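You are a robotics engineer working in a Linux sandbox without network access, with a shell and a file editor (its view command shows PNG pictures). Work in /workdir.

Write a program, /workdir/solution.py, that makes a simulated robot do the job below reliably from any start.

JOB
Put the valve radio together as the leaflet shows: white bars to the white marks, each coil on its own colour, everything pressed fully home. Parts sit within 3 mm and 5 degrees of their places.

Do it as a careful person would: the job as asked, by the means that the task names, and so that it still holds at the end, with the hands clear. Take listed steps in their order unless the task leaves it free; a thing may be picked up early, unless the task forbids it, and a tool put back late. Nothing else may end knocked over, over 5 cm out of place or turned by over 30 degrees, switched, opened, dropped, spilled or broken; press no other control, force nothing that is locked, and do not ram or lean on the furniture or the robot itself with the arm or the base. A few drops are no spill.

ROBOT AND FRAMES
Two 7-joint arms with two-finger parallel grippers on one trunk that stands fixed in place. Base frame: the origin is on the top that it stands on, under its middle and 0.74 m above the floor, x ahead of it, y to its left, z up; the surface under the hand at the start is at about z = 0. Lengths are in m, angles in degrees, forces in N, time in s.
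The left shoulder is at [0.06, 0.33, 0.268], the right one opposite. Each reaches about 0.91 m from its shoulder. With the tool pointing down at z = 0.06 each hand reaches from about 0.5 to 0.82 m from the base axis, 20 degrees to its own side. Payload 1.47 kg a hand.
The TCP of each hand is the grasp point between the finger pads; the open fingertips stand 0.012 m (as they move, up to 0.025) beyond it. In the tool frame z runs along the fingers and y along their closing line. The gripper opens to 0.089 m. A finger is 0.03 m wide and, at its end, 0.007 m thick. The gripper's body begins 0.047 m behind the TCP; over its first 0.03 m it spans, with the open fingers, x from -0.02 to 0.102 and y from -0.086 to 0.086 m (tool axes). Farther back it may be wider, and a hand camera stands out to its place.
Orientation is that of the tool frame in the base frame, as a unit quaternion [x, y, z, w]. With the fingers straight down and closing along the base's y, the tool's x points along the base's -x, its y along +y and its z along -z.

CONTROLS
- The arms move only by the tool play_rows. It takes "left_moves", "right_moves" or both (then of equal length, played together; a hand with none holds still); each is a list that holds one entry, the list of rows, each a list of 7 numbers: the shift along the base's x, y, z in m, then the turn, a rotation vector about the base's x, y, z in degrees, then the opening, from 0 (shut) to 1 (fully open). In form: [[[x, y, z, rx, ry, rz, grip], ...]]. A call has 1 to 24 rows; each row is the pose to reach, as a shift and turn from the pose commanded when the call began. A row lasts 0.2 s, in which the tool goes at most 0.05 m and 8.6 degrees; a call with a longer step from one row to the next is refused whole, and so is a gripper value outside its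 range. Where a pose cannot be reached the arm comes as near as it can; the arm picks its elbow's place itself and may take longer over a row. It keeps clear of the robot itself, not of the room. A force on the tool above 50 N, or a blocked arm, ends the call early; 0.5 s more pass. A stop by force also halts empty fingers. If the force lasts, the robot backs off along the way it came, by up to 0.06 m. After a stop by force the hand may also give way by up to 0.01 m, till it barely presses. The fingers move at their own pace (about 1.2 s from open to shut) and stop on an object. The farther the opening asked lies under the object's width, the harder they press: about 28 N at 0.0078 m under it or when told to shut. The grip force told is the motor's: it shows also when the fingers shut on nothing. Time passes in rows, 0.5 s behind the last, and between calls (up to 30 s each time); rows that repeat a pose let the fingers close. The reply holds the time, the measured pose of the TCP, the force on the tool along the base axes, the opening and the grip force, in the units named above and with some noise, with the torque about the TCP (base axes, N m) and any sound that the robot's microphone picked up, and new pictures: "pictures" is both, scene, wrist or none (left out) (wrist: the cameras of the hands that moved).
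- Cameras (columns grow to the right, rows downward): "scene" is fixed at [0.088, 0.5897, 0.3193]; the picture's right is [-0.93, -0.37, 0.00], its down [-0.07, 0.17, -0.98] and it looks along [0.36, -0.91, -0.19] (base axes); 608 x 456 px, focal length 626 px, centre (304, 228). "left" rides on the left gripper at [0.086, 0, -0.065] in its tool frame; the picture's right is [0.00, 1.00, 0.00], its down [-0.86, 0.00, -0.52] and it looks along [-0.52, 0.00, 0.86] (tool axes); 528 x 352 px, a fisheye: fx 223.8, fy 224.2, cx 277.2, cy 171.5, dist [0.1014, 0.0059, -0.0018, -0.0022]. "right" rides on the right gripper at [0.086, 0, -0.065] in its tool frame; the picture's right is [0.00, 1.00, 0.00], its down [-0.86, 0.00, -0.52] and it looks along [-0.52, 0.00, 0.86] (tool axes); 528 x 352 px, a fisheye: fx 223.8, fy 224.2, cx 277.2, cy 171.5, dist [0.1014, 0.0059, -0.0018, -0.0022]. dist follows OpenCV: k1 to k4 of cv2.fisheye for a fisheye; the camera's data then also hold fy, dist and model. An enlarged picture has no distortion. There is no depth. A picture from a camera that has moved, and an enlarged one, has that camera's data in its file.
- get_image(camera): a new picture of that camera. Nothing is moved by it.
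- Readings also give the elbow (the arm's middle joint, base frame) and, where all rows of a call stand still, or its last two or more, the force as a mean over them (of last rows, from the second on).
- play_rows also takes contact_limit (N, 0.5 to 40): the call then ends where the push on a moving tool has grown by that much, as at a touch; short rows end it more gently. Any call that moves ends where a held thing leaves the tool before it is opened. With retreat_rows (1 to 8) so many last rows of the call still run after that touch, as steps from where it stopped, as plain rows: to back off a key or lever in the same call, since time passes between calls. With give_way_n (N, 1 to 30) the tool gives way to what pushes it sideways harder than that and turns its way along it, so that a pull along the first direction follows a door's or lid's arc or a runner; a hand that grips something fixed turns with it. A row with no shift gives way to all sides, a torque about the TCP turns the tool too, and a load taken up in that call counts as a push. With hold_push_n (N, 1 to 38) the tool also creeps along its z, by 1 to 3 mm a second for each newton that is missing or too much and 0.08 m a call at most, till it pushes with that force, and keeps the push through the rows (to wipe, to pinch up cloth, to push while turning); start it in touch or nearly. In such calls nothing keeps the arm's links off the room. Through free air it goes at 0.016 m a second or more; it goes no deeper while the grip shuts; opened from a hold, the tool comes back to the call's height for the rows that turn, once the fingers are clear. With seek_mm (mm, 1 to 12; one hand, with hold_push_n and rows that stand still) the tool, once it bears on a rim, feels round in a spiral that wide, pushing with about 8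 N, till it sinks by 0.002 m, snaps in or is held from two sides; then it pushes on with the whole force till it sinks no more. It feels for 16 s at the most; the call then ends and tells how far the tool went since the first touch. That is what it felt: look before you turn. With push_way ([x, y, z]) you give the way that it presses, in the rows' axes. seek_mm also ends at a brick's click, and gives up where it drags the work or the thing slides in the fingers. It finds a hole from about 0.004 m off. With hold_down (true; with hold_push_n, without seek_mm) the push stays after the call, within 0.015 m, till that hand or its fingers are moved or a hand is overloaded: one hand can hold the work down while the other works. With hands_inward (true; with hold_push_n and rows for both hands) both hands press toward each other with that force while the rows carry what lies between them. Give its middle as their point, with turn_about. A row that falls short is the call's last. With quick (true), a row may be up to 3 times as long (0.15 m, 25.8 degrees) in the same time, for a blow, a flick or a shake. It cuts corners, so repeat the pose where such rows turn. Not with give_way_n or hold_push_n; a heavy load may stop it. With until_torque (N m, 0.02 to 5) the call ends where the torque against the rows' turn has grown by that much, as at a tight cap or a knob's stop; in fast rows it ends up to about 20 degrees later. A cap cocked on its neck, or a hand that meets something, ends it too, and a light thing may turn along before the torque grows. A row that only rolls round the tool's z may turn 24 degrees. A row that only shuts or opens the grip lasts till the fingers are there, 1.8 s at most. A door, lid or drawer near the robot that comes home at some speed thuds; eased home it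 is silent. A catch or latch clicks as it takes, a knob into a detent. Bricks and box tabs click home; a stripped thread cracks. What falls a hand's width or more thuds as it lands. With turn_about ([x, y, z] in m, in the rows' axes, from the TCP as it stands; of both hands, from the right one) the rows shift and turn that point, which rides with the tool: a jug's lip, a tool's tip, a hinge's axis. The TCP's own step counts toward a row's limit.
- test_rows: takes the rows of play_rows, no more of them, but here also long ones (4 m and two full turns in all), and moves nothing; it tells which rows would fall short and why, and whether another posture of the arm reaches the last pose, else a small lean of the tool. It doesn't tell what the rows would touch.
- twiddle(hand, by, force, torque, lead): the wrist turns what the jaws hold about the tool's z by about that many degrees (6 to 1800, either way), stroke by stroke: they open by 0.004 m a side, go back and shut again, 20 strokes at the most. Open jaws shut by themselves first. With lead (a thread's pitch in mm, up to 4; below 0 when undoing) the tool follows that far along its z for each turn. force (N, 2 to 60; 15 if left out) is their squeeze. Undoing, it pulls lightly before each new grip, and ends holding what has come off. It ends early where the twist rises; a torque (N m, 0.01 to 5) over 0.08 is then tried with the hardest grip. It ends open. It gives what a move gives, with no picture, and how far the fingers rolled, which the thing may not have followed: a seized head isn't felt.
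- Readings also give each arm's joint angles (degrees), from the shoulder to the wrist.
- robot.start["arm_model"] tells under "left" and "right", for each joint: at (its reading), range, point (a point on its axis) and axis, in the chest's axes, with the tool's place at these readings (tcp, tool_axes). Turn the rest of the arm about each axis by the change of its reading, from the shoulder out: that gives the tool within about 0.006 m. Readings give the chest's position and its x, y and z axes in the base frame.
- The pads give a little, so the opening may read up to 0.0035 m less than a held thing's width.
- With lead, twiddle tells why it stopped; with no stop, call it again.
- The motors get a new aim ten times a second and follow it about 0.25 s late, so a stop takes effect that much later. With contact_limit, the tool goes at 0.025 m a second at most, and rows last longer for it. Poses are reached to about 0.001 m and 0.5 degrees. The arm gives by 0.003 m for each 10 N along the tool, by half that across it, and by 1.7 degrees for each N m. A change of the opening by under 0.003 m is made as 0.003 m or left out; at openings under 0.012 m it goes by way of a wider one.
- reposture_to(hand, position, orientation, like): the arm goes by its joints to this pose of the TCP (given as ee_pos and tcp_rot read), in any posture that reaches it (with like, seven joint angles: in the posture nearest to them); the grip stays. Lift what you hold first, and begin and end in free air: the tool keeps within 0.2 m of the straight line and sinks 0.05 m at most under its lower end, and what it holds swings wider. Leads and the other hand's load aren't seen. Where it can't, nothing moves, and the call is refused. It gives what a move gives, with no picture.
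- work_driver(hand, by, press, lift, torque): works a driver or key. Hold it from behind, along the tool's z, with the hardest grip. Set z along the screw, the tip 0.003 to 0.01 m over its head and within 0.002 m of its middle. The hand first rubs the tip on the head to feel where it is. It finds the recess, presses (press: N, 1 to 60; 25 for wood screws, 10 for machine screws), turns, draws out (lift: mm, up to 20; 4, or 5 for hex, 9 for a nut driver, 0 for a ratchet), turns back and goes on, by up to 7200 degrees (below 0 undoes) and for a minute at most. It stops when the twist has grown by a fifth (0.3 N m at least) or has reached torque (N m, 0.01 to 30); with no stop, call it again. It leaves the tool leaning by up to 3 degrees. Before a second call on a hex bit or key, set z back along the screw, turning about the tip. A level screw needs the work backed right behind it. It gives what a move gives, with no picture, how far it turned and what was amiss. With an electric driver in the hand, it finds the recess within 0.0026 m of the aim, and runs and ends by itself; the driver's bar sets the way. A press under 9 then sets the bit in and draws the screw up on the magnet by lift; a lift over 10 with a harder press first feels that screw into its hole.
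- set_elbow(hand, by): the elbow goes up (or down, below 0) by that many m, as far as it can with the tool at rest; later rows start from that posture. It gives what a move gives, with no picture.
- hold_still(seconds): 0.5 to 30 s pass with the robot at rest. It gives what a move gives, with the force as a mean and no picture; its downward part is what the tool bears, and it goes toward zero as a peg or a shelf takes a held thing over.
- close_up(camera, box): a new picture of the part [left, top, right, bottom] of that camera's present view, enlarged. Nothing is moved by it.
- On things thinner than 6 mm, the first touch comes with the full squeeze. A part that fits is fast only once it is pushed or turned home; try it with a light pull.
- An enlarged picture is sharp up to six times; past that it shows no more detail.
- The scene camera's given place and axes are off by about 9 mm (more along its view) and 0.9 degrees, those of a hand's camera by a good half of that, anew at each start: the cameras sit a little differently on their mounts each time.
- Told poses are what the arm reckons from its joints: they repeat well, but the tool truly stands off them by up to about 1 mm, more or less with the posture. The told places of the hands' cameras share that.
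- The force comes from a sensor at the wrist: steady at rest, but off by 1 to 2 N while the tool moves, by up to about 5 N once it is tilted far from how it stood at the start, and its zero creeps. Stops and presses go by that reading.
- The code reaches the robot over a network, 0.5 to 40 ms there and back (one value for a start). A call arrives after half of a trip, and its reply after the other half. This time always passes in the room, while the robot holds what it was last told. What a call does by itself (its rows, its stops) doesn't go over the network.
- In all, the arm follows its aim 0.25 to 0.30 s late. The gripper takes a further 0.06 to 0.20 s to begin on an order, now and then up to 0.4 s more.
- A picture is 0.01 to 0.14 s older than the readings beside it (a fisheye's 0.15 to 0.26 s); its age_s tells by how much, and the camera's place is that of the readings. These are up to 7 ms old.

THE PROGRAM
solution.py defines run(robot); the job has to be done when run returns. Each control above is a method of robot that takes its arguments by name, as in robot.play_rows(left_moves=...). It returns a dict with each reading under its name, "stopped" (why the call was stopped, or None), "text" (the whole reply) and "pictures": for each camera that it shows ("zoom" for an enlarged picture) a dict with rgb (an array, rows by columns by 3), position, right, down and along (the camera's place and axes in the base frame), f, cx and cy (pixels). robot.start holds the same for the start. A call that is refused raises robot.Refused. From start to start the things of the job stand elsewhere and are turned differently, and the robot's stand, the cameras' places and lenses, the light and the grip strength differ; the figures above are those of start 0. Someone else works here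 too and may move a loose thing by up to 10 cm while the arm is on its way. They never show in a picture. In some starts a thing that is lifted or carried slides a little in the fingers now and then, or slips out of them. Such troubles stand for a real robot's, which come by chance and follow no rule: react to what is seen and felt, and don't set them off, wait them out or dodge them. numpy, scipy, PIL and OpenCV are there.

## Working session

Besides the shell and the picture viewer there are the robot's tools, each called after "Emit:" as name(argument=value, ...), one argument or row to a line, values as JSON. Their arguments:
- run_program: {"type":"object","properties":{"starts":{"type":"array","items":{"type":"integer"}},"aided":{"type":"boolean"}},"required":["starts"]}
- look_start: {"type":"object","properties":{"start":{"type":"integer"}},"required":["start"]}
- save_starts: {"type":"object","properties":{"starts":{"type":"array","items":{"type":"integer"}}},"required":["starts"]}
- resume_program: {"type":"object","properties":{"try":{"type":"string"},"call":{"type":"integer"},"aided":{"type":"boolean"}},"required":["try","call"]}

Start 0 reads:
time: 0.0
left_ee_pos: [0.3865, -0.0636, 0.2814]
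left_tcp_rot: [0.0, 1.0, 0.0, 0.0]
left_contact_force: [0.0, 0.0, 0.0]
left_ft_torque: [0.0, 0.0, 0.0]
left_width: 0.0888
left_grip_force: 0.1
left_joint angles: [45.5, 6.5, 5.2, 100.4, -0.6, 73.2, -129.2]
left_elbow: [0.1159, 0.266, 0.5528]
right_ee_pos: [0.4085, -0.4573, 0.3571]
right_tcp_rot: [0.0, 1.0, 0.0, 0.0]
right_contact_force: [0.0, 0.0, 0.0]
right_ft_torque: [0.0, 0.0, 0.0]
right_width: 0.0888
right_grip_force: 0.0
right_joint angles: [-62.4, -25.5, 32.6, 115.8, 13.5, 86.2, 146.7]
right_elbow: [0.0451, -0.24, 0.5519]
chest position: [-0.0, -0.0, 0.2681]
chest axes: [[1.0, 0.0, 0.0], [0.0, 1.0, 0.0], [0.0, 0.0, 1.0]]
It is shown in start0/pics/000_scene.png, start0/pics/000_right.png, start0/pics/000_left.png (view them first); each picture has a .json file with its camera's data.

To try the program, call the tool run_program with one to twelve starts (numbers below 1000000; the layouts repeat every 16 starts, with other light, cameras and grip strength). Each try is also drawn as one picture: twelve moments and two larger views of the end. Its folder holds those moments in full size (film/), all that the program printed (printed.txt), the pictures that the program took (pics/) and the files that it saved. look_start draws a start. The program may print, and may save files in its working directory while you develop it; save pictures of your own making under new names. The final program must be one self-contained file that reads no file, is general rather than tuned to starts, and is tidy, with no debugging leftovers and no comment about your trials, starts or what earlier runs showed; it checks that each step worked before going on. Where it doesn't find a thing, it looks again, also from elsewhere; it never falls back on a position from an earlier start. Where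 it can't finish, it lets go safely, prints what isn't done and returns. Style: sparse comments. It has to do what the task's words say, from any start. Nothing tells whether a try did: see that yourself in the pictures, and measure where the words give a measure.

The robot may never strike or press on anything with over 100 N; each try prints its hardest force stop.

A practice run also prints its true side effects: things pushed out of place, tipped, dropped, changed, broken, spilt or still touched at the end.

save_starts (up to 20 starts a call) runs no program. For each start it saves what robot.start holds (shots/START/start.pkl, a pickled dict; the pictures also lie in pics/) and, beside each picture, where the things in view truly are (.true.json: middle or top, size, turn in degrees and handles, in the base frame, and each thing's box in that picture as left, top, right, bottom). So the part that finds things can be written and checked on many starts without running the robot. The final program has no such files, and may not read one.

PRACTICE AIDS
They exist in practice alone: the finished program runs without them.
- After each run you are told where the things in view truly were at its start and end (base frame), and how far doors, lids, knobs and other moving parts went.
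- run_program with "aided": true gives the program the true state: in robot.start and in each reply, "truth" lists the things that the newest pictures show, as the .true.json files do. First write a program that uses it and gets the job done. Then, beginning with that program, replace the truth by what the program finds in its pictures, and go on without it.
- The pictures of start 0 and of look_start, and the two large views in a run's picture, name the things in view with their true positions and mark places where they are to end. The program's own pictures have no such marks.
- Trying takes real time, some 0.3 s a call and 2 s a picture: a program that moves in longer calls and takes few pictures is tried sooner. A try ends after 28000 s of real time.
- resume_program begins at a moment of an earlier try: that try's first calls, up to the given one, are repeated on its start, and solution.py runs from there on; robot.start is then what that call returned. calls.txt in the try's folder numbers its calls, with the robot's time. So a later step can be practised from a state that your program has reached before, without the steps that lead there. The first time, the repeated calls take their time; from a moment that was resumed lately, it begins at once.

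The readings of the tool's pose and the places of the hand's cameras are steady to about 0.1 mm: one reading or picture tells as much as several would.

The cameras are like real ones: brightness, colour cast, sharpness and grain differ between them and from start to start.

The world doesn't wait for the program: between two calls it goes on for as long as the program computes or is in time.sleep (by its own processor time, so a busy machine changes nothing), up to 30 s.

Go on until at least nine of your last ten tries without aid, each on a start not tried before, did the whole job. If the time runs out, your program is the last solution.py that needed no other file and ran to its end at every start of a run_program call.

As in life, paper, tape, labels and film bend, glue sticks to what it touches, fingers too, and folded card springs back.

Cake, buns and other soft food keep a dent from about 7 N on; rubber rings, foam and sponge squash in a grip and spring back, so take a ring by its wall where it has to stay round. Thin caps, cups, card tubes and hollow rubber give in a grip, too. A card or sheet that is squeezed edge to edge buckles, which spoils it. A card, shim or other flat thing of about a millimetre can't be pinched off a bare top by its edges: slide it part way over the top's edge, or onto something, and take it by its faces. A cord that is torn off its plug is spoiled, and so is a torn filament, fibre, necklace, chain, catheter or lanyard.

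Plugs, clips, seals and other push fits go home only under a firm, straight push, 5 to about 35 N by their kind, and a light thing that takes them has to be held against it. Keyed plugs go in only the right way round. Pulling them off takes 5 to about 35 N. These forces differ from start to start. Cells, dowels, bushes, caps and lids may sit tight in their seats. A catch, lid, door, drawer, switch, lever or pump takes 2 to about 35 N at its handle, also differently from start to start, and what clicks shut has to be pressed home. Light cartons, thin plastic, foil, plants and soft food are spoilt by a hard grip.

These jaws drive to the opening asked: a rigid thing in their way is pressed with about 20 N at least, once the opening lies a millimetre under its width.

```bash
cd /workdir; ls -laR . | head -50; cat start0/pics/*.json; nproc; free -g
```

```text
.:
total 16
drwxr-xr-x  4 agent agent 4096 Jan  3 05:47 .
drwxr-xr-x 22 root  root  4096 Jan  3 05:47 ..
drwxr-xr-x  2 agent agent 4096 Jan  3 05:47 pics
drwxr-xr-x  3 agent agent 4096 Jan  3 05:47 start0

./pics:
total 8
drwxr-xr-x 2 agent agent 4096 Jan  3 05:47 .
drwxr-xr-x 4 agent agent 4096 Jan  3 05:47 ..

./start0:
total 12
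drwxr-xr-x 3 agent agent 4096 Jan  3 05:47 .
drwxr-xr-x 4 agent agent 4096 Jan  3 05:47 ..
drwxr-xr-x 2 agent agent 4096 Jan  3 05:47 pics

./start0/pics:
total 996
drwxr-xr-x 2 agent agent   4096 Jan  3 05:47 .
drwxr-xr-x 3 agent agent   4096 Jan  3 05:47 ..
-rw-r--r-- 1 agent agent    271 Jan  1  1970 000_left.json
-rw-r--r-- 1 agent agent 290850 Jan  1  1970 000_left.png
-rw-r--r-- 1 agent agent    272 Jan  1  1970 000_right.json
-rw-r--r-- 1 agent agent 292537 Jan  1  1970 000_right.png
-rw-r--r-- 1 agent agent    198 Jan  1  1970 000_scene.json
-rw-r--r-- 1 agent agent 408884 Jan  1  1970 000_scene.png
{"position": [0.3009, -0.0638, 0.3459], "right": [0.0012, 1.0, 0.0018], "down": [0.8554, -0.002, 0.5179], "along": [0.5179, 0.001, -0.8554], "f": 223.8, "cx": 277.2, "cy": 171.5, "fy": 224.2, "dist": [0.1014, 0.0059, -0.0018, -0.0022], "model": "fisheye", "age_s": 0.238}{"position": [0.3226, -0.4581, 0.4224], "right": [0.0015, 1.0, 0.0021], "down": [0.8551, -0.0024, 0.5184], "along": [0.5184, 0.001, -0.8551], "f": 223.8, "cx": 277.2, "cy": 171.5, "fy": 224.2, "dist": [0.1014, 0.0059, -0.0018, -0.0022], "model": "fisheye", "age_s": 0.231}{"position": [0.088, 0.5897, 0.3193], "right": [-0.9307, -0.3657, 0.0], "down": [-0.0687, 0.1748, -0.9822], "along": [0.3592, -0.9142, -0.1878], "f": 626.4, "cx": 304.0, "cy": 228.0, "age_s": 0.126}2
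               total        used        free      shared  buff/cache   available
Mem:               3           0           3           0           0           3
Swap:              0           0           0
```

View /workdir/start0/pics/000_scene.png

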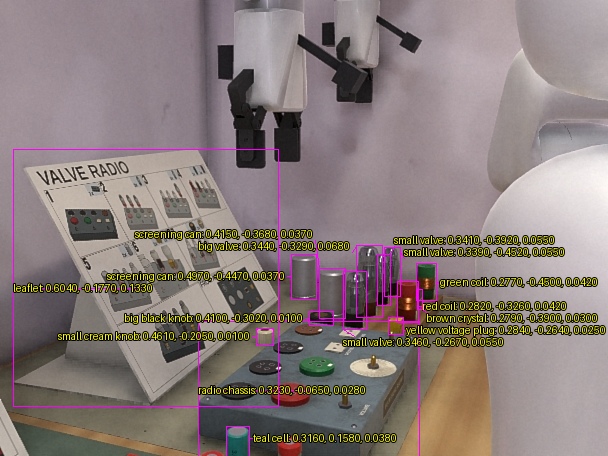

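View /workdir/start0/pics/000_right.png

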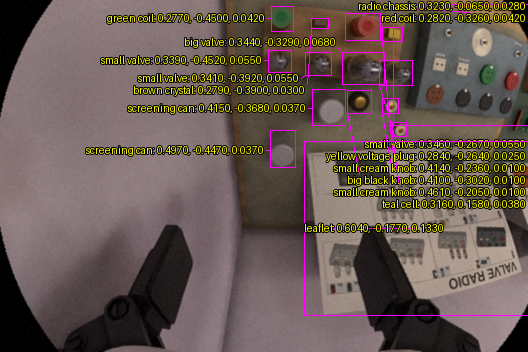

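View /workdir/start0/pics/000_left.png

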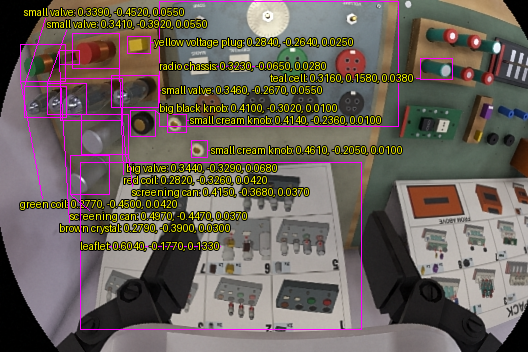

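Emit:
save_starts(
  starts=[0,1,2,3,4,5,6,7,8,9,10,11,12,13,14,15],
)

```text
shots/0: start.pkl, pics/000_scene.true.json, pics/000_right.true.json, pics/000_left.true.json
shots/1: start.pkl, pics/000_scene.true.json, pics/000_right.true.json, pics/000_left.true.json
shots/2: start.pkl, pics/000_scene.true.json, pics/000_right.true.json, pics/000_left.true.json
shots/3: start.pkl, pics/000_scene.true.json, pics/000_right.true.json, pics/000_left.true.json
shots/4: start.pkl, pics/000_scene.true.json, pics/000_right.true.json, pics/000_left.true.json
shots/5: start.pkl, pics/000_scene.true.json, pics/000_right.true.json, pics/000_left.true.json
shots/6: start.pkl, pics/000_scene.true.json, pics/000_right.true.json, pics/000_left.true.json
shots/7: start.pkl, pics/000_scene.true.json, pics/000_right.true.json, pics/000_left.true.json
shots/8: start.pkl, pics/000_scene.true.json, pics/000_right.true.json, pics/000_left.true.json
shots/9: start.pkl, pics/000_scene.true.json, pics/000_right.true.json, pics/000_left.true.json
shots/10: start.pkl, pics/000_scene.true.json, pics/000_right.true.json, pics/000_left.true.json
shots/11: start.pkl, pics/000_scene.true.json, pics/000_right.true.json, pics/000_left.true.json
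shots/12: start.pkl, pics/000_scene.true.json, pics/000_right.true.json, pics/000_left.true.json
shots/13: start.pkl, pics/000_scene.true.json, pics/000_right.true.json, pics/000_left.true.json
shots/14: start.pkl, pics/000_scene.true.json, pics/000_right.true.json, pics/000_left.true.json
shots/15: start.pkl, pics/000_scene.true.json, pics/000_right.true.json, pics/000_left.true.json
```

```bash
cd /workdir; ls shots/0/pics; cat shots/0/pics/000_scene.true.json; echo; python3 -c "
import pickle
d=pickle.load(open('shots/0/start.pkl','rb'))
for k,v in d.items():
    if k!='pictures': print(k,v)
for k,v in d['pictures'].items(): print(k,{a:(b if a!='rgb' else b.shape) for a,b in v.items()})
"; python3 -V; pip list 2>/dev/null; which gcc g++ cc clang
```

```text
000_left.json
000_left.png
000_left.true.json
000_right.json
000_right.png
000_right.true.json
000_scene.json
000_scene.png
000_scene.true.json
{"time_s": 0.0, "things": [{"name": "radio chassis", "centre": [0.323, -0.065, 0.028], "size": [0.27, 0.17, 0.056], "yaw": -90.0, "tilt": 0, "foot_top_z": [0.0, 0.056], "box": [198, 321, 419, 456]}, {"name": "small valve", "centre": [0.346, -0.267, 0.055], "size": [0.033, 0.033, 0.095], "yaw": 88.0, "tilt": 0, "foot_top_z": [0.007, 0.102], "box": [343, 271, 366, 329]}, {"name": "small valve", "centre": [0.341, -0.392, 0.055], "size": [0.033, 0.033, 0.095], "yaw": 88.0, "tilt": 0, "foot_top_z": [0.007, 0.102], "box": [377, 254, 390, 305]}, {"name": "small valve", "centre": [0.339, -0.452, 0.055], "size": [0.033, 0.033, 0.095], "yaw": 88.0, "tilt": 0, "foot_top_z": [0.007, 0.102], "box": [384, 247, 400, 296]}, {"name": "big valve", "centre": [0.344, -0.329, 0.068], "size": [0.042, 0.042, 0.121], "yaw": 88.0, "tilt": 0, "foot_top_z": [0.007, 0.128], "box": [356, 245, 382, 317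]}, {"name": "red coil", "centre": [0.282, -0.326, 0.042], "size": [0.03, 0.03, 0.069], "yaw": 88.0, "tilt": 0, "foot_top_z": [0.007, 0.076], "box": [397, 281, 418, 322]}, {"name": "green coil", "centre": [0.277, -0.45, 0.042], "size": [0.03, 0.03, 0.069], "yaw": 88.0, "tilt": 0, "foot_top_z": [0.007, 0.076], "box": [416, 263, 436, 300]}, {"name": "screening can", "centre": [0.415, -0.368, 0.037], "size": [0.046, 0.046, 0.073], "yaw": 90.0, "tilt": 0, "foot_top_z": [0.0, 0.073], "box": [319, 268, 345, 318]}, {"name": "screening can", "centre": [0.497, -0.447, 0.037], "size": [0.046, 0.046, 0.073], "yaw": 92.0, "tilt": 0, "foot_top_z": [0.0, 0.073], "box": [291, 254, 316, 299]}, {"name": "brown crystal", "centre": [0.279, -0.39, 0.03], "size": [0.021, 0.012, 0.039], "yaw": 88.0, "tilt": 0, "foot_top_z": [0.01, 0.049], "box": [417, 289, 422, 309]}, {"name": "yellow voltage plug", "centre": [0.284, -0.264, 0.025], "size": [0.021, 0.016, 0.029], "yaw": 88.0, "tilt": 0, "foot_top_z": [0.01, 0.039], "box": [388, 317, 403, 334]}, {"name": "small cream knob", "centre": [0.414, -0.236, 0.01], "size": [0.024, 0.024, 0.019], "yaw": 113.0, "tilt": 0, "foot_top_z": [0.0, 0.019]}, {"name": "big black knob", "centre": [0.41, -0.302, 0.01], "size": [0.038, 0.038, 0.019], "yaw": 92.0, "tilt": 0, "foot_top_z": [0.0, 0.019], "box": [309, 311, 333, 325]}, {"name": "small cream knob", "centre": [0.461, -0.205, 0.01], "size": [0.024, 0.024, 0.019], "yaw": 63.0, "tilt": 0, "foot_top_z": [0.0, 0.019], "box": [256, 328, 273, 345]}, {"name": "leaflet", "centre": [0.604, -0.177, 0.133], "size": [0.42, 0.193, 0.265], "yaw": -86.0, "tilt": 0, "foot_top_z": [0.0, 0.265], "box": [13, 149, 278, 406]}, {"name": "teal cell", "centre": [0.316, 0.158, 0.038], "size": [0.018, 0.018, 0.065], "yaw": 10.0, "tilt":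 180, "foot_top_z": [0.006, 0.071], "box": [226, 426, 249, 456]}]}
stopped None
text time: 0.0
left_ee_pos: [0.3865, -0.0636, 0.2814]
left_tcp_rot: [0.0, 1.0, 0.0, 0.0]
left_contact_force: [0.0, 0.0, 0.0]
left_ft_torque: [0.0, 0.0, 0.0]
left_width: 0.0888
left_grip_force: 0.1
left_joint angles: [45.5, 6.5, 5.2, 100.4, -0.6, 73.2, -129.2]
left_elbow: [0.1159, 0.266, 0.5528]
right_ee_pos: [0.4085, -0.4573, 0.3571]
right_tcp_rot: [0.0, 1.0, 0.0, 0.0]
right_contact_force: [0.0, 0.0, 0.0]
right_ft_torque: [0.0, 0.0, 0.0]
right_width: 0.0888
right_grip_force: 0.0
right_joint angles: [-62.4, -25.5, 32.6, 115.8, 13.5, 86.2, 146.7]
right_elbow: [0.0451, -0.24, 0.5519]
chest position: [-0.0, -0.0, 0.2681]
chest axes: [[1.0, 0.0, 0.0], [0.0, 1.0, 0.0], [0.0, 0.0, 1.0]]
time 0.0
left_ee_pos [0.3865, -0.0636, 0.2814]
left_tcp_rot [0.0, 1.0, 0.0, 0.0]
left_contact_force [0.0, 0.0, 0.0]
left_ft_torque [0.0, 0.0, 0.0]
left_width 0.0888
left_grip_force 0.1
left_joint angles [45.5, 6.5, 5.2, 100.4, -0.6, 73.2, -129.2]
left_elbow [0.1159, 0.266, 0.5528]
right_ee_pos [0.4085, -0.4573, 0.3571]
right_tcp_rot [0.0, 1.0, 0.0, 0.0]
right_contact_force [0.0, 0.0, 0.0]
right_ft_torque [0.0, 0.0, 0.0]
right_width 0.0888
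right_grip_force 0.0
right_joint angles [-62.4, -25.5, 32.6, 115.8, 13.5, 86.2, 146.7]
right_elbow [0.0451, -0.24, 0.5519]
chest position [-0.0, -0.0, 0.2681]
chest axes [[1.0, 0.0, 0.0], [0.0, 1.0, 0.0], [0.0, 0.0, 1.0]]
arm_model {'left': {'at': [45.46, 6.45, 5.17, 100.42, -0.6, 73.15, -129.22], 'range': [[-175.0, 175.0], [-116.0, 118.0], [-175.0, 175.0], [-3.0, 181.0], [-175.0, 175.0], [-95.0, 178.0], [-175.0, 175.0]], 'point': [[0.06, 0.33, 0.0], [0.06, 0.33, 0.0], [0.0831, 0.3065, 0.2912], [0.1162, 0.2662, 0.2853], [0.3383, -0.0047, 0.2602], [0.3383, -0.0047, 0.2602], [0.3863, -0.0636, 0.1633]], 'axis': [[0.0, 0.0, -1.0], [0.7128, 0.7014, 0.0], [-0.0788, 0.0801, -0.9937], [0.7728, 0.6346, -0.0101], [-0.6052, 0.7415, 0.2897], [0.7747, 0.6323, -0.0001], [0.0, 0.0002, 1.0]], 'slides': [False, False, False, False, False, False, False], 'tcp': [0.3863, -0.0636, 0.0135], 'tool_axes': [[-1.0, 0.0, 0.0], [0.0, 1.0, -0.0002], [0.0, -0.0002, -1.0]]}, 'right': {'at': [-62.38, -25.51, 32.61, 115.79, 13.48, 86.19, 146.73], 'range': [[-175.0, 175.0], [-116.0, 118.0], [-175.0, 175.0], [-3.0, 181.0], [-175.0, 175.0], [-95.0, 178.0], [-175.0, 175.0]], 'point': [[0.06, -0.33, 0.0], [0.06, -0.33, 0.0], [0.0015, -0.2182, 0.2645], [0.0451, -0.2404, 0.2835], [0.3448, -0.4156, 0.3361], [0.3448, -0.4156, 0.3361], [0.4084, -0.4573, 0.2392]], 'axis': [[0.0, 0.0, 1.0], [0.8861, 0.4636, 0.0], [-0.1997, 0.3817, 0.9025], [0.5209, 0.8215, -0.2321], [0.8342, -0.5476, -0.0659], [0.5488, 0.836, 0.0004], [0.0006, 0.0001, -1.0]], 'slides': [False, False, False, False, False, False, False], 'tcp': [0.4085, -0.4573, 0.0894], 'tool_axes': [[-1.0, 0.0002, -0.0006], [0.0002, 1.0, 0.0001], [0.0006, 0.0001, -1.0]]}}
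scene {'position': array([0.088 , 0.5897, 0.3193]), 'right': array([-0.9307, -0.3657,  0.    ]), 'down': array([-0.0687,  0.1748, -0.9822]), 'along': array([ 0.3592, -0.9142, -0.1878]), 'f': 626.4, 'cx': 304.0, 'cy': 228.0, 'age_s': 0.126, 'rgb': (456, 608, 3)}
right {'position': array([ 0.3226, -0.4581,  0.4224]), 'right': array([0.0015, 1.    , 0.0021]), 'down': array([ 0.8551, -0.0024,  0.5184]), 'along': array([ 0.5184,  0.001 , -0.8551]), 'f': 223.8, 'cx': 277.2, 'cy': 171.5, 'fy': 224.2, 'dist': array([ 0.1014,  0.0059, -0.0018, -0.0022]), 'model': 'fisheye', 'age_s': 0.231, 'rgb': (352, 528, 3)}
left {'position': array([ 0.3009, -0.0638,  0.3459]), 'right': array([0.0012, 1.    , 0.0018]), 'down': array([ 0.8554, -0.002 ,  0.5179]), 'along': array([ 0.5179,  0.001 , -0.8554]), 'f': 223.8, 'cx': 277.2, 'cy': 171.5, 'fy': 224.2, 'dist': array([ 0.1014,  0.0059, -0.0018, -0.0022]), 'model': 'fisheye', 'age_s': 0.238, 'rgb': (352, 528, 3)}
Python 3.13.15which: no gcc in (/usr/local/sbin:/usr/local/bin:/usr/sbin:/usr/bin:/sbin:/bin)
which: no g++ in (/usr/local/sbin:/usr/local/bin:/usr/sbin:/usr/bin:/sbin:/bin)
which: no cc in (/usr/local/sbin:/usr/local/bin:/usr/sbin:/usr/bin:/sbin:/bin)
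which: no clang in (/usr/local/sbin:/usr/local/bin:/usr/sbin:/usr/bin:/sbin:/bin)
```

```bash
cd /workdir; mkdir -p v; python3 -c "
from PIL import Image
for cam,(w,h) in (('scene',(608,456)),('left',(528,352)),('right',(528,352))):
    im=Image.new('RGB',(w*4,h*4))
    for s in range(16):
        im.paste(Image.open(f'shots/{s}/pics/000_{cam}.png'),(s%4*w,s//4*h))
    im.save(f'v/all_{cam}.png')
"
```

```text
(no output)
```

View /workdir/v/all_scene.png

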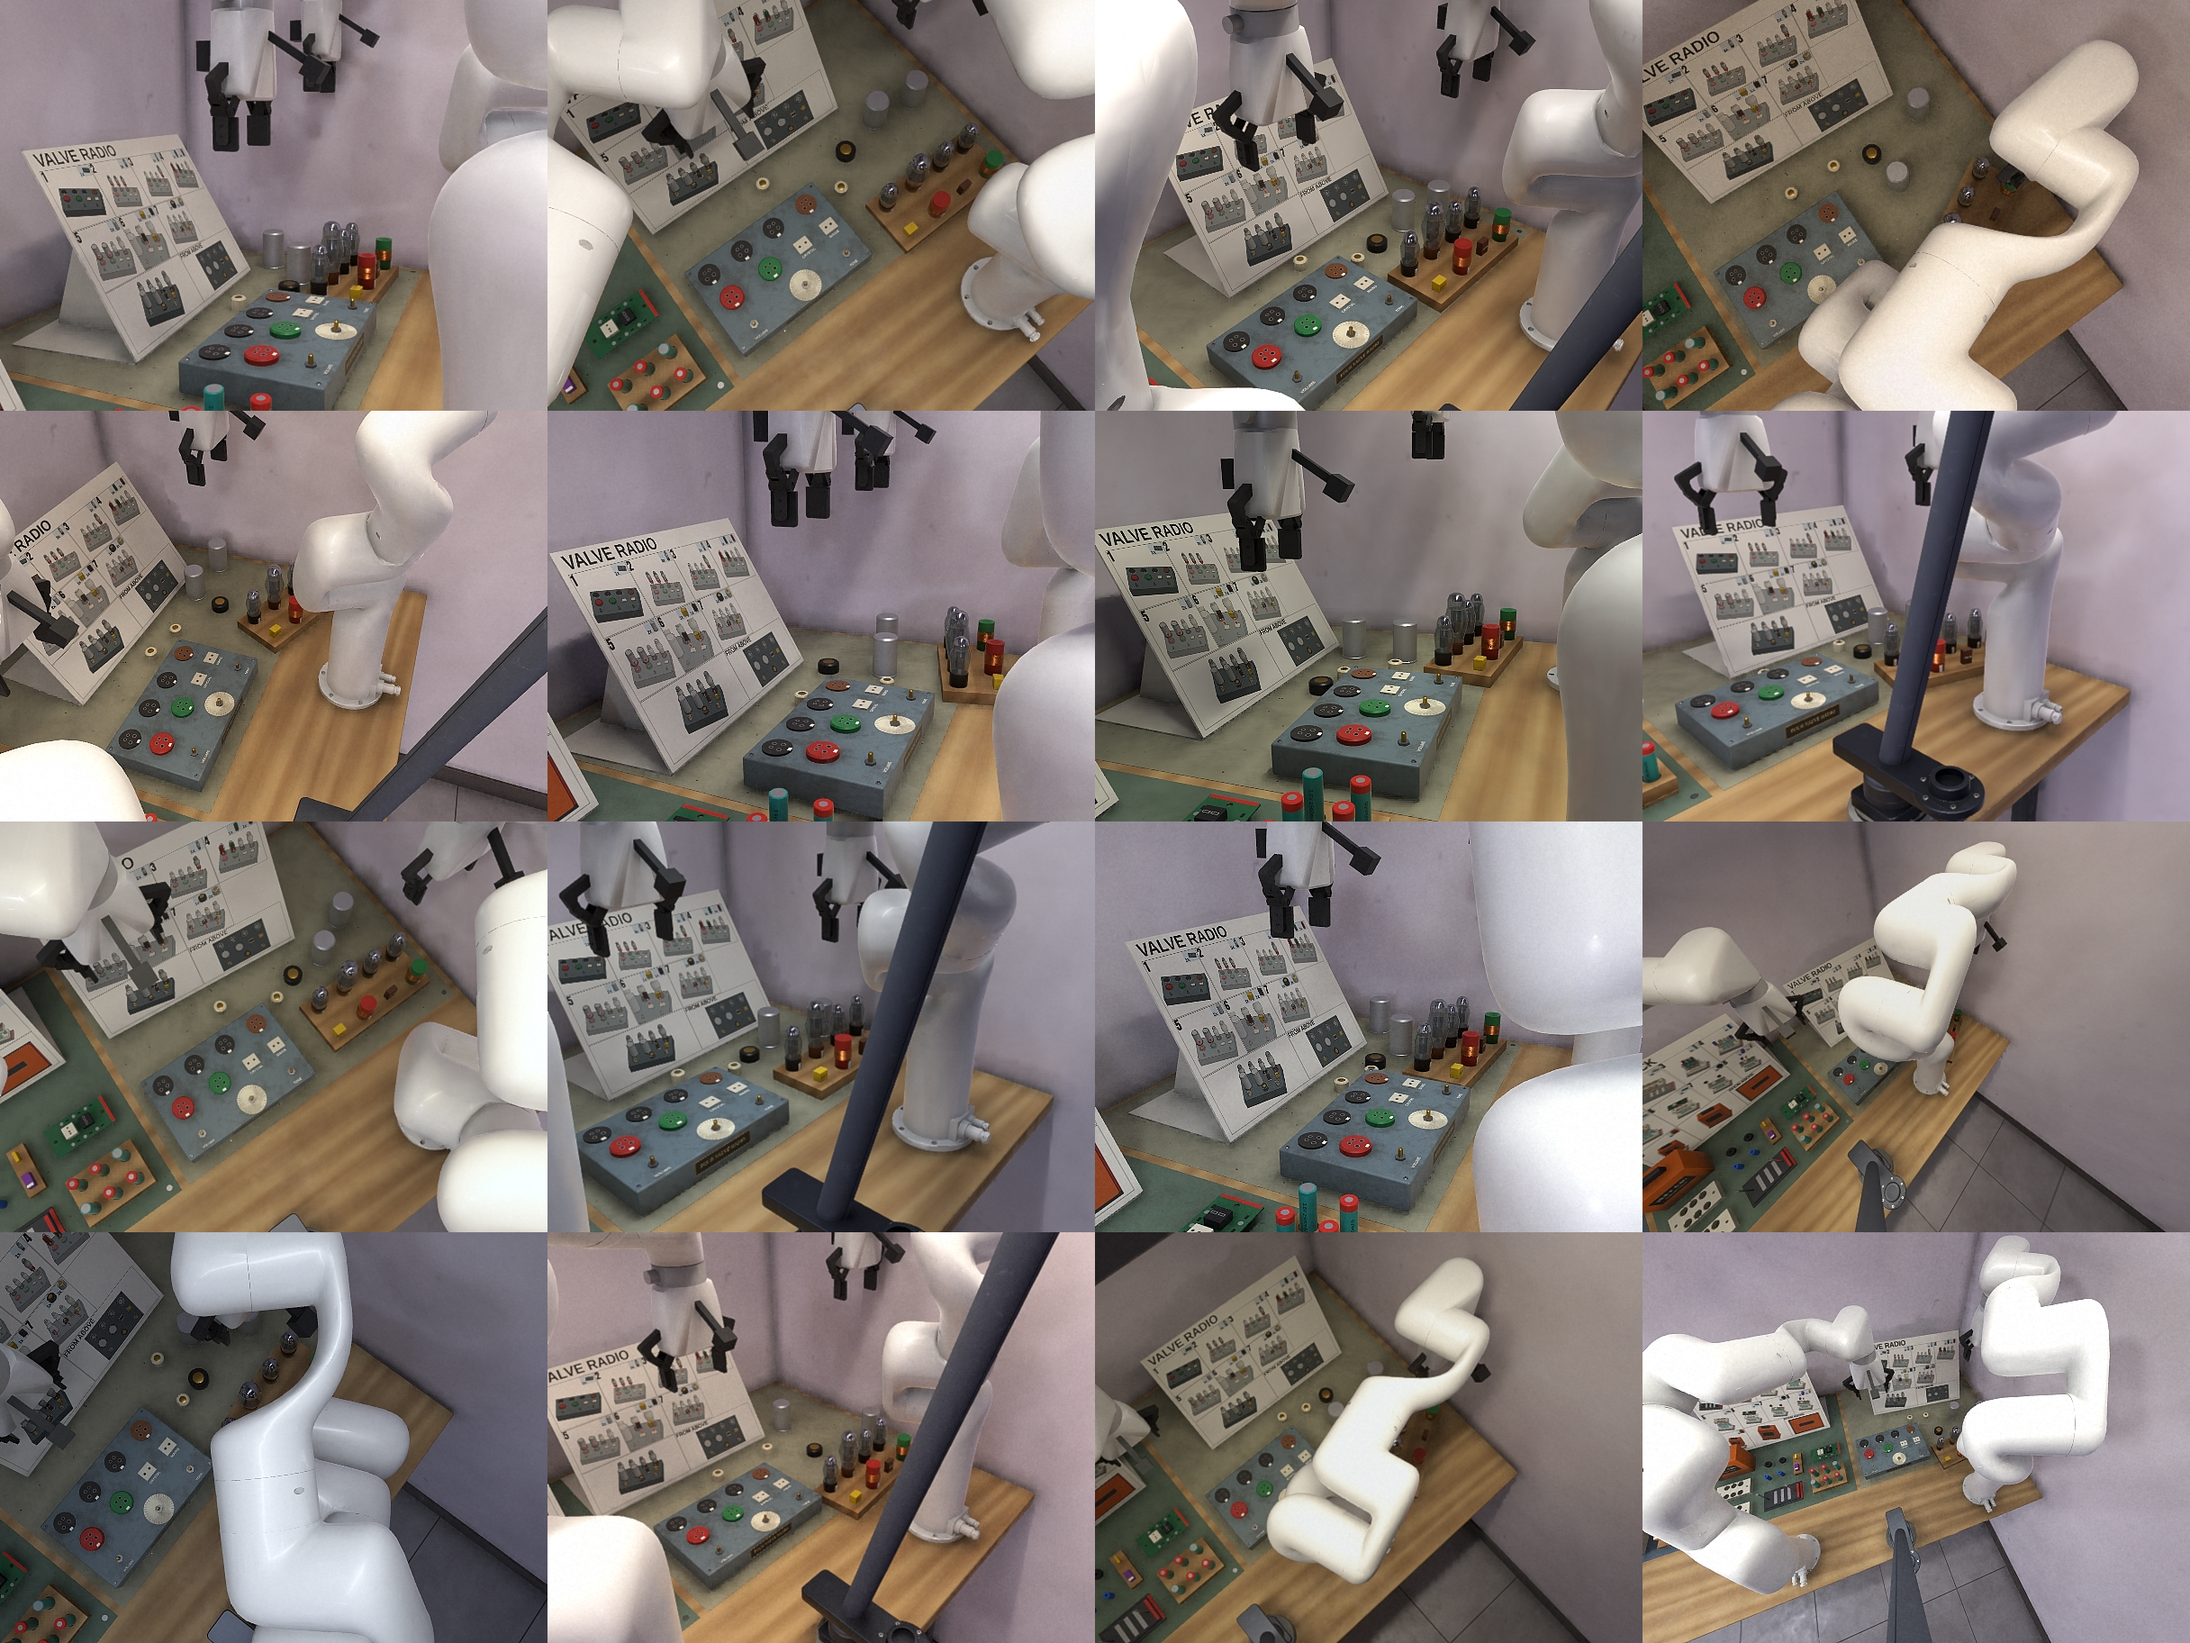

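```bash
cd /workdir; python3 -c "
import json,pickle,glob
import numpy, scipy, cv2, PIL
print(numpy.__version__,scipy.__version__,cv2.__version__,PIL.__version__)
for s in range(16):
    T={}
    for f in glob.glob(f'shots/{s}/pics/*.true.json'):
        for t in json.load(open(f))['things']:
            T[(t['name'],tuple(t.get('centre',t.get('top'))))]=t
    d=pickle.load(open(f'shots/{s}/start.pkl','rb'))
    print('==',s,d['left_ee_pos'],d['right_ee_pos'],d['left_tcp_rot'],d['right_tcp_rot'],d['chest position'],d['arm_model']['right']['point'][0])
    for c in ('left','right'):
        p=d['pictures'][c]; print('   ',c,p['position']-d[c+'_ee_pos'],p['along'],p['right'],p['f'],p.get('fy'),p['cx'],p['cy'],p.get('dist'),p['rgb'].shape)
    for k in sorted(T):
        t=T[k]
        if s<3 or any(w in t['name'] for w in ('chassis','big valve','can','knob','leaflet')):
            print('  ',t['name'],t.get('centre'),t['yaw'],t['tilt'], t['size'] if s<1 else '',[x for x in t if x not in ('name','centre','size','yaw','tilt','foot_top_z','box')] or '')
"
```

```text
2.3.5 1.16.1 4.12.0 12.3.0
== 0 [0.3865, -0.0636, 0.2814] [0.4085, -0.4573, 0.3571] [0.0, 1.0, 0.0, 0.0] [0.0, 1.0, 0.0, 0.0] [-0.0, -0.0, 0.2681] [0.06, -0.33, 0.0]
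    left [-0.0856 -0.0002  0.0645] [ 0.5179  0.001  -0.8554] [0.0012 1.     0.0018] 223.8 224.2 277.2 171.5 [ 0.1014  0.0059 -0.0018 -0.0022] (352, 528, 3)
    right [-0.0859 -0.0008  0.0653] [ 0.5184  0.001  -0.8551] [0.0015 1.     0.0021] 223.8 224.2 277.2 171.5 [ 0.1014  0.0059 -0.0018 -0.0022] (352, 528, 3)
   big black knob [0.41, -0.302, 0.01] 92.0 0 [0.038, 0.038, 0.019] 
   big valve [0.344, -0.329, 0.068] 88.0 0 [0.042, 0.042, 0.121] 
   brown crystal [0.279, -0.39, 0.03] 88.0 0 [0.021, 0.012, 0.039] 
   green coil [0.277, -0.45, 0.042] 88.0 0 [0.03, 0.03, 0.069] 
   leaflet [0.604, -0.177, 0.133] -86.0 0 [0.42, 0.193, 0.265] 
   radio chassis [0.323, -0.065, 0.028] -90.0 0 [0.27, 0.17, 0.056] 
   red coil [0.282, -0.326, 0.042] 88.0 0 [0.03, 0.03, 0.069] 
   screening can [0.415, -0.368, 0.037] 90.0 0 [0.046, 0.046, 0.073] 
   screening can [0.497, -0.447, 0.037] 92.0 0 [0.046, 0.046, 0.073] 
   small cream knob [0.414, -0.236, 0.01] 113.0 0 [0.024, 0.024, 0.019] 
   small cream knob [0.461, -0.205, 0.01] 63.0 0 [0.024, 0.024, 0.019] 
   small valve [0.339, -0.452, 0.055] 88.0 0 [0.033, 0.033, 0.095] 
   small valve [0.341, -0.392, 0.055] 88.0 0 [0.033, 0.033, 0.095] 
   small valve [0.346, -0.267, 0.055] 88.0 0 [0.033, 0.033, 0.095] 
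   teal cell [0.316, 0.158, 0.038] 10.0 180 [0.018, 0.018, 0.065] 
   yellow voltage plug [0.284, -0.264, 0.025] 88.0 0 [0.021, 0.016, 0.029] 
== 1 [0.4555, -0.0811, 0.3006] [0.4466, -0.4596, 0.2757] [0.0, 1.0, 0.0, 0.0] [0.0, 1.0, 0.0, 0.0] [0.0, -0.0, 0.268] [0.06, -0.33, 0.0]
    left [-0.0853  0.      0.0645] [ 0.5161  0.0012 -0.8565] [-1.9e-03  1.0e+00  2.0e-04] 223.8 224.2 277.2 171.5 [ 0.1014  0.0059 -0.0018 -0.0022] (352, 528, 3)
    right [-0.0856 -0.0009  0.065 ] [ 0.5163  0.0009 -0.8564] [-7.e-04  1.e+00  6.e-04] 223.8 224.2 277.2 171.5 [ 0.1014  0.0059 -0.0018 -0.0022] (352, 528, 3)
   big black knob [0.428, -0.295, 0.01] 84.0 0  
   big valve [0.296, -0.343, 0.068] 90.0 0  
   brown crystal [0.234, -0.407, 0.03] 90.0 0  
   green coil [0.234, -0.467, 0.042] 90.0 0  
   leaflet [0.608, -0.135, 0.133] -90.0 0  
   radio chassis [0.323, -0.065, 0.028] -90.0 0  
   red coil [0.234, -0.343, 0.042] 90.0 0  
   screening can [0.438, -0.469, 0.037] 63.0 0  
   screening can [0.449, -0.384, 0.037] 100.0 0  
   small cream knob [0.374, -0.241, 0.01] 103.0 0  
   small cream knob [0.467, -0.133, 0.01] 55.0 0  
   small valve [0.296, -0.467, 0.055] 90.0 0  
   small valve [0.296, -0.407, 0.055] 90.0 0  
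   small valve [0.296, -0.281, 0.055] 90.0 0  
   valve block [0.265, -0.374, 0.01] -90.0 0  
   yellow voltage plug [0.234, -0.281, 0.025] 90.0 0  
== 2 [0.3835, -0.0775, 0.3024] [0.3436, -0.4599, 0.2887] [0.0, 1.0, 0.0, 0.0] [-0.001, 1.0, 0.001, 0.0] [0.0, 0.0003, 0.268] [0.06, -0.33, 0.0]
    left [-0.0854 -0.0001  0.0645] [ 5.166e-01 -4.000e-04 -8.563e-01] [ 5.e-04  1.e+00 -2.e-04] 223.8 224.2 277.2 171.5 [ 0.1014  0.0059 -0.0018 -0.0022] (352, 528, 3)
    right [-0.0859 -0.0014  0.0649] [ 0.5176  0.0012 -0.8556] [-1.0e-04  1.0e+00  1.3e-03] 223.8 224.2 277.2 171.5 [ 0.1014  0.0059 -0.0018 -0.0022] (352, 528, 3)
   big black knob [0.405, -0.299, 0.01] 82.0 0  
   big valve [0.301, -0.323, 0.068] 88.0 0  
   brown crystal [0.237, -0.386, 0.03] 88.0 0  
   green coil [0.236, -0.446, 0.042] 88.0 0  
   leaflet [0.596, -0.243, 0.133] -89.0 0  
   radio chassis [0.323, -0.065, 0.028] -90.0 0  
   red coil [0.239, -0.322, 0.042] 88.0 0  
   screening can [0.38, -0.455, 0.037] 76.0 0  
   screening can [0.411, -0.384, 0.037] 94.0 0  
   small cream knob [0.398, -0.238, 0.01] 92.0 0  
   small cream knob [0.47, -0.168, 0.01] 91.0 0  
   small valve [0.298, -0.447, 0.055] 88.0 0  
   small valve [0.299, -0.387, 0.055] 88.0 0  
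   small valve [0.302, -0.261, 0.055] 88.0 0  
   valve block [0.269, -0.354, 0.01] -92.0 0  
   yellow voltage plug [0.24, -0.26, 0.025] 88.0 0  
== 3 [0.514, -0.0212, 0.2754] [0.1525, -0.6085, 0.2989] [0.0, 1.0, 0.001, -0.001] [0.001, 1.0, 0.001, 0.0] [0.0001, -0.0, 0.268] [0.06, -0.33, 0.0]
    left [-0.0853 -0.0003  0.0648] [ 5.159e-01 -2.000e-04 -8.567e-01] [1.6e-03 1.0e+00 7.0e-04] 223.8 224.2 277.2 171.5 [ 0.1014  0.0059 -0.0018 -0.0022] (352, 528, 3)
    right [-0.0858 -0.0009  0.065 ] [ 5.177e-01  2.000e-04 -8.556e-01] [0.0026 1.     0.0018] 223.8 224.2 277.2 171.5 [ 0.1014  0.0059 -0.0018 -0.0022] (352, 528, 3)
   big black knob [0.387, -0.449, 0.01] 60.0 0  
   big valve [0.173, -0.484, 0.068] 118.0 0  
   radio chassis [0.273, -0.215, 0.028] -90.0 0  
   screening can [0.313, -0.461, 0.037] 88.0 0  
   screening can [0.411, -0.577, 0.037] 79.0 0  
   small cream knob [0.408, -0.374, 0.01] 66.0 0  
   small cream knob [0.409, -0.276, 0.01] 105.0 0  
== 4 [0.4626, -0.0119, 0.2652] [0.385, -0.4611, 0.3378] [0.0, 1.0, 0.0, 0.0] [0.001, 1.0, -0.001, 0.0] [0.0002, -0.0001, 0.2681] [0.06, -0.33, 0.0]
    left [-0.0853 -0.0002  0.0646] [ 5.184e-01  4.000e-04 -8.552e-01] [9.0e-04 1.0e+00 1.1e-03] 223.8 224.2 277.2 171.5 [ 0.1014  0.0059 -0.0018 -0.0022] (352, 528, 3)
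    right [-0.0858 -0.0007  0.065 ] [ 5.175e-01 -7.000e-04 -8.557e-01] [1.8e-03 1.0e+00 3.0e-04] 223.8 224.2 277.2 171.5 [ 0.1014  0.0059 -0.0018 -0.0022] (352, 528, 3)
   big black knob [0.384, -0.45, 0.01] 66.0 0  
   big valve [0.264, -0.473, 0.068] 65.0 0  
   radio chassis [0.323, -0.165, 0.028] -90.0 0  
   screening can [0.445, -0.584, 0.037] 121.0 0  
   screening can [0.453, -0.473, 0.037] 91.0 0  
   small cream knob [0.44, -0.344, 0.01] 121.0 0  
   small cream knob [0.457, -0.268, 0.01] 78.0 0  
== 5 [0.3862, -0.0596, 0.3109] [0.4136, -0.4264, 0.3305] [0.001, 1.0, 0.0, 0.0] [0.0, 1.0, 0.0, 0.0] [0.0001, 0.0001, 0.2678] [0.06, -0.33, 0.0]
    left [-0.085   0.      0.0646] [ 5.168e-01 -6.000e-04 -8.560e-01] [2.e-03 1.e+00 4.e-04] 223.8 224.2 277.2 171.5 [ 0.1014  0.0059 -0.0018 -0.0022] (352, 528, 3)
    right [-0.0856 -0.001   0.0651] [ 0.5176  0.0011 -0.8556] [-5.e-04  1.e+00  9.e-04] 223.8 224.2 277.2 171.5 [ 0.1014  0.0059 -0.0018 -0.0022] (352, 528, 3)
   big black knob [0.454, -0.317, 0.01] 86.0 0  
   big valve [0.233, -0.355, 0.068] 103.0 0  
   leaflet [0.602, -0.125, 0.133] -88.0 0  
   radio chassis [0.323, -0.065, 0.028] -90.0 0  
   screening can [0.356, -0.341, 0.037] 122.0 0  
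   screening can [0.389, -0.467, 0.037] 75.0 0  
   small cream knob [0.332, -0.275, 0.01] 118.0 0  
   small cream knob [0.439, -0.169, 0.01] 83.0 0  
== 6 [0.4583, -0.0575, 0.2324] [0.3295, -0.3683, 0.363] [0.0, 1.0, 0.0, -0.001] [0.001, 1.0, -0.001, 0.001] [0.0002, -0.0001, 0.2681] [0.06, -0.33, 0.0]
    left [-0.0853 -0.0004  0.0644] [ 5.159e-01  4.000e-04 -8.566e-01] [-2.1e-03  1.0e+00 -9.0e-04] 223.8 224.2 277.2 171.5 [ 0.1014  0.0059 -0.0018 -0.0022] (352, 528, 3)
    right [-0.0859 -0.0009  0.0647] [ 0.5184 -0.0016 -0.8551] [ 9.0e-04  1.0e+00 -1.3e-03] 223.8 224.2 277.2 171.5 [ 0.1014  0.0059 -0.0018 -0.0022] (352, 528, 3)
   big black knob [0.455, -0.182, 0.01] 100.0 0  
   big valve [0.278, -0.369, 0.068] 82.0 0  
   leaflet [0.617, -0.197, 0.133] -93.0 0  
   radio chassis [0.323, -0.065, 0.028] -90.0 0  
   screening can [0.368, -0.362, 0.037] 99.0 0  
   screening can [0.464, -0.359, 0.037] 86.0 0  
   small cream knob [0.368, -0.3, 0.01] 84.0 0  
   small cream knob [0.438, -0.24, 0.01] 81.0 0  
== 7 [0.3867, -0.0598, 0.3047] [0.2638, -0.3799, 0.3273] [0.0, 1.0, 0.0, 0.0] [-0.001, 1.0, 0.0, 0.001] [-0.0001, 0.0001, 0.2681] [0.06, -0.33, 0.0]
    left [-0.0854 -0.0002  0.0646] [ 5.174e-01 -1.000e-04 -8.558e-01] [5.e-04 1.e+00 2.e-04] 223.8 224.2 277.2 171.5 [ 0.1014  0.0059 -0.0018 -0.0022] (352, 528, 3)
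    right [-0.0856 -0.0013  0.0649] [ 5.187e-01  6.000e-04 -8.549e-01] [-1.2e-03  1.0e+00 -1.0e-04] 223.8 224.2 277.2 171.5 [ 0.1014  0.0059 -0.0018 -0.0022] (352, 528, 3)
   big black knob [0.407, -0.309, 0.01] 121.0 0  
   big valve [0.285, -0.352, 0.068] 71.0 0  
   radio chassis [0.323, -0.065, 0.028] -90.0 0  
   screening can [0.425, -0.483, 0.037] 81.0 0  
   screening can [0.441, -0.384, 0.037] 69.0 0  
   small cream knob [0.451, -0.11, 0.01] 110.0 0  
   small cream knob [0.464, -0.294, 0.01] 85.0 0  
== 8 [0.4619, -0.0253, 0.3525] [0.3172, -0.4444, 0.3362] [0.0, 1.0, 0.0, 0.0] [-0.002, 1.0, 0.0, 0.0] [0.0, -0.0, 0.2679] [0.06, -0.33, 0.0]
    left [-0.0852 -0.0004  0.0645] [ 5.168e-01  3.000e-04 -8.561e-01] [-7.e-04  1.e+00 -1.e-04] 223.8 224.2 277.2 171.5 [ 0.1014  0.0059 -0.0018 -0.0022] (352, 528, 3)
    right [-0.0858 -0.0012  0.0651] [ 0.5171  0.0017 -0.8559] [-4.3e-03  1.0e+00 -5.0e-04] 223.8 224.2 277.2 171.5 [ 0.1014  0.0059 -0.0018 -0.0022] (352, 528, 3)
   big black knob [0.43, -0.288, 0.01] 90.0 0  
   big valve [0.344, -0.347, 0.068] 91.0 0  
   leaflet [0.609, -0.141, 0.133] -94.0 0  
   radio chassis [0.323, -0.065, 0.028] -90.0 0  
   screening can [0.434, -0.363, 0.037] 80.0 0  
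   screening can [0.481, -0.445, 0.037] 114.0 0  
   small cream knob [0.408, -0.233, 0.01] 75.0 0  
   small cream knob [0.457, -0.133, 0.01] 61.0 0  
== 9 [0.3859, -0.0644, 0.2972] [0.2921, -0.4116, 0.257] [0.0, 1.0, 0.0, 0.0] [0.002, 1.0, 0.0, 0.001] [0.0001, -0.0, 0.2682] [0.06, -0.33, 0.0]
    left [-0.0858 -0.0002  0.0648] [ 5.190e-01  4.000e-04 -8.548e-01] [-1.e-03  1.e+00 -2.e-04] 223.8 224.2 277.2 171.5 [ 0.1014  0.0059 -0.0018 -0.0022] (352, 528, 3)
    right [-0.0861 -0.0006  0.0647] [ 0.5202 -0.0024 -0.8541] [ 0.0024  1.     -0.0013] 223.8 224.2 277.2 171.5 [ 0.1014  0.0059 -0.0018 -0.0022] (352, 528, 3)
   big black knob [0.44, -0.307, 0.01] 104.0 0  
   big valve [0.326, -0.368, 0.068] 90.0 0  
   radio chassis [0.323, -0.065, 0.028] -90.0 0  
   screening can [0.406, -0.481, 0.037] 94.0 0  
   screening can [0.454, -0.377, 0.037] 64.0 0  
   small cream knob [0.417, -0.249, 0.01] 96.0 0  
   small cream knob [0.474, -0.168, 0.01] 104.0 0  
== 10 [0.4556, -0.0823, 0.2905] [0.2557, -0.3862, 0.3051] [0.0, 1.0, 0.0, 0.001] [0.0, 1.0, 0.0, 0.001] [-0.0, 0.0002, 0.268] [0.06, -0.33, 0.0]
    left [-0.0856 -0.0005  0.0642] [ 0.5195 -0.0011 -0.8545] [ 4.e-04  1.e+00 -1.e-03] 223.8 224.2 277.2 171.5 [ 0.1014  0.0059 -0.0018 -0.0022] (352, 528, 3)
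    right [-0.0857 -0.0009  0.065 ] [ 5.191e-01 -8.000e-04 -8.547e-01] [ 5.e-04  1.e+00 -6.e-04] 223.8 224.2 277.2 171.5 [ 0.1014  0.0059 -0.0018 -0.0022] (352, 528, 3)
   big black knob [0.438, -0.299, 0.01] 89.0 0  
   big valve [0.337, -0.343, 0.068] 85.0 0  
   leaflet [0.597, -0.18, 0.133] -92.0 0  
   radio chassis [0.323, -0.065, 0.028] -90.0 0  
   screening can [0.42, -0.38, 0.037] 64.0 0  
   screening can [0.503, -0.474, 0.037] 93.0 0  
   small cream knob [0.424, -0.25, 0.01] 101.0 0  
   small cream knob [0.449, -0.183, 0.01] 84.0 0  
== 11 [0.3845, -0.0751, 0.3062] [0.1533, -0.6094, 0.3589] [-0.001, 1.0, 0.0, 0.0] [0.001, 1.0, 0.0, 0.001] [0.0, 0.0001, 0.2681] [0.06, -0.33, 0.0]
    left [-0.0855 -0.0003  0.0645] [ 0.5174  0.0014 -0.8557] [-0.001  1.     0.001] 223.8 224.2 277.2 171.5 [ 0.1014  0.0059 -0.0018 -0.0022] (352, 528, 3)
    right [-0.0862 -0.0007  0.065 ] [ 5.191e-01  1.000e-04 -8.547e-01] [0.0016 1.     0.0011] 223.8 224.2 277.2 171.5 [ 0.1014  0.0059 -0.0018 -0.0022] (352, 528, 3)
   big black knob [0.294, -0.506, 0.01] 95.0 0  
   big valve [0.146, -0.487, 0.068] 113.0 0  
   radio chassis [0.273, -0.215, 0.028] -90.0 0  
   screening can [0.37, -0.629, 0.037] 71.0 0  
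   screening can [0.389, -0.522, 0.037] 77.0 0  
   small cream knob [0.292, -0.401, 0.01] 109.0 0  
   small cream knob [0.341, -0.389, 0.01] 74.0 0  
== 12 [0.4538, -0.0913, 0.2548] [0.2902, -0.3601, 0.3333] [0.0, 1.0, 0.0, 0.0] [-0.001, 1.0, 0.001, 0.0] [-0.0001, -0.0001, 0.2681] [0.06, -0.33, 0.0]
    left [-0.0854 -0.0002  0.0647] [ 5.165e-01  6.000e-04 -8.563e-01] [4.e-04 1.e+00 9.e-04] 223.8 224.2 277.2 171.5 [ 0.1014  0.0059 -0.0018 -0.0022] (352, 528, 3)
    right [-0.0859 -0.0015  0.065 ] [ 0.5165  0.0012 -0.8563] [-5.0e-04  1.0e+00  1.1e-03] 223.8 224.2 277.2 171.5 [ 0.1014  0.0059 -0.0018 -0.0022] (352, 528, 3)
   big black knob [0.366, -0.305, 0.01] 99.0 0  
   big valve [0.257, -0.323, 0.068] 94.0 0  
   leaflet [0.606, -0.179, 0.133] -86.0 0  
   radio chassis [0.323, -0.065, 0.028] -90.0 0  
   screening can [0.361, -0.446, 0.037] 81.0 0  
   screening can [0.431, -0.366, 0.037] 76.0 0  
   small cream knob [0.363, -0.255, 0.01] 86.0 0  
   small cream knob [0.45, -0.288, 0.01] 109.0 0  
== 13 [0.3877, -0.056, 0.3055] [0.3796, -0.4567, 0.3626] [0.0, 1.0, 0.0, 0.0] [0.001, 1.0, 0.0, 0.0] [0.0001, 0.0001, 0.268] [0.06, -0.33, 0.0]
    left [-0.0858 -0.0002  0.0646] [ 5.179e-01  4.000e-04 -8.555e-01] [-5.e-04  1.e+00  2.e-04] 223.8 224.2 277.2 171.5 [ 0.1014  0.0059 -0.0018 -0.0022] (352, 528, 3)
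    right [-0.0859 -0.001   0.0652] [ 5.188e-01 -7.000e-04 -8.549e-01] [ 1.2e-03  1.0e+00 -2.0e-04] 223.8 224.2 277.2 171.5 [ 0.1014  0.0059 -0.0018 -0.0022] (352, 528, 3)
   big black knob [0.391, -0.338, 0.01] 86.0 0  
   big valve [0.264, -0.308, 0.068] 95.0 0  
   leaflet [0.629, -0.097, 0.133] -92.0 0  
   radio chassis [0.323, -0.065, 0.028] -90.0 0  
   screening can [0.343, -0.486, 0.037] 88.0 0  
   screening can [0.531, -0.366, 0.037] 101.0 0  
   small cream knob [0.475, -0.265, 0.01] 82.0 0  
   small cream knob [0.477, -0.125, 0.01] 70.0 0  
== 14 [0.46, -0.0498, 0.2551] [0.153, -0.6086, 0.3538] [0.0, 1.0, 0.0, 0.0] [0.0, 1.0, 0.0, 0.0] [0.0002, 0.0, 0.268] [0.06, -0.33, 0.0]
    left [-8.54e-02  1.00e-04  6.44e-02] [ 0.5173 -0.     -0.8558] [-5.e-04  1.e+00 -3.e-04] 223.8 224.2 277.2 171.5 [ 0.1014  0.0059 -0.0018 -0.0022] (352, 528, 3)
    right [-0.0857 -0.0011  0.065 ] [ 0.5167  0.0009 -0.8561] [-1.3e-03  1.0e+00  3.0e-04] 223.8 224.2 277.2 171.5 [ 0.1014  0.0059 -0.0018 -0.0022] (352, 528, 3)
   big black knob [0.374, -0.471, 0.01] 82.0 0  
   big valve [0.139, -0.492, 0.068] 121.0 0  
   radio chassis [0.273, -0.215, 0.028] -90.0 0  
   screening can [0.306, -0.451, 0.037] 67.0 0  
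   screening can [0.325, -0.598, 0.037] 68.0 0  
   small cream knob [0.38, -0.41, 0.01] 117.0 0  
   small cream knob [0.401, -0.348, 0.01] 101.0 0  
== 15 [0.4602, -0.0522, 0.2327] [0.399, -0.4184, 0.3445] [0.0, 1.0, 0.0, 0.0] [0.001, 1.0, 0.0, 0.0] [0.0, 0.0, 0.2679] [0.06, -0.33, 0.0]
    left [-0.0855 -0.0002  0.0644] [ 0.5174 -0.0021 -0.8557] [ 0.0017  1.     -0.0015] 223.8 224.2 277.2 171.5 [ 0.1014  0.0059 -0.0018 -0.0022] (352, 528, 3)
    right [-0.0856 -0.001   0.065 ] [ 0.5171 -0.0026 -0.856 ] [ 0.0033  1.     -0.001 ] 223.8 224.2 277.2 171.5 [ 0.1014  0.0059 -0.0018 -0.0022] (352, 528, 3)
   big black knob [0.35, -0.283, 0.01] 102.0 0  
   big valve [0.272, -0.313, 0.068] 96.0 0  
   leaflet [0.608, -0.256, 0.133] -96.0 0  
   radio chassis [0.323, -0.065, 0.028] -90.0 0  
   screening can [0.38, -0.492, 0.037] 70.0 0  
   screening can [0.416, -0.38, 0.037] 107.0 0  
   small cream knob [0.446, -0.26, 0.01] 79.0 0  
   small cream knob [0.458, -0.186, 0.01] 120.0 0  
```

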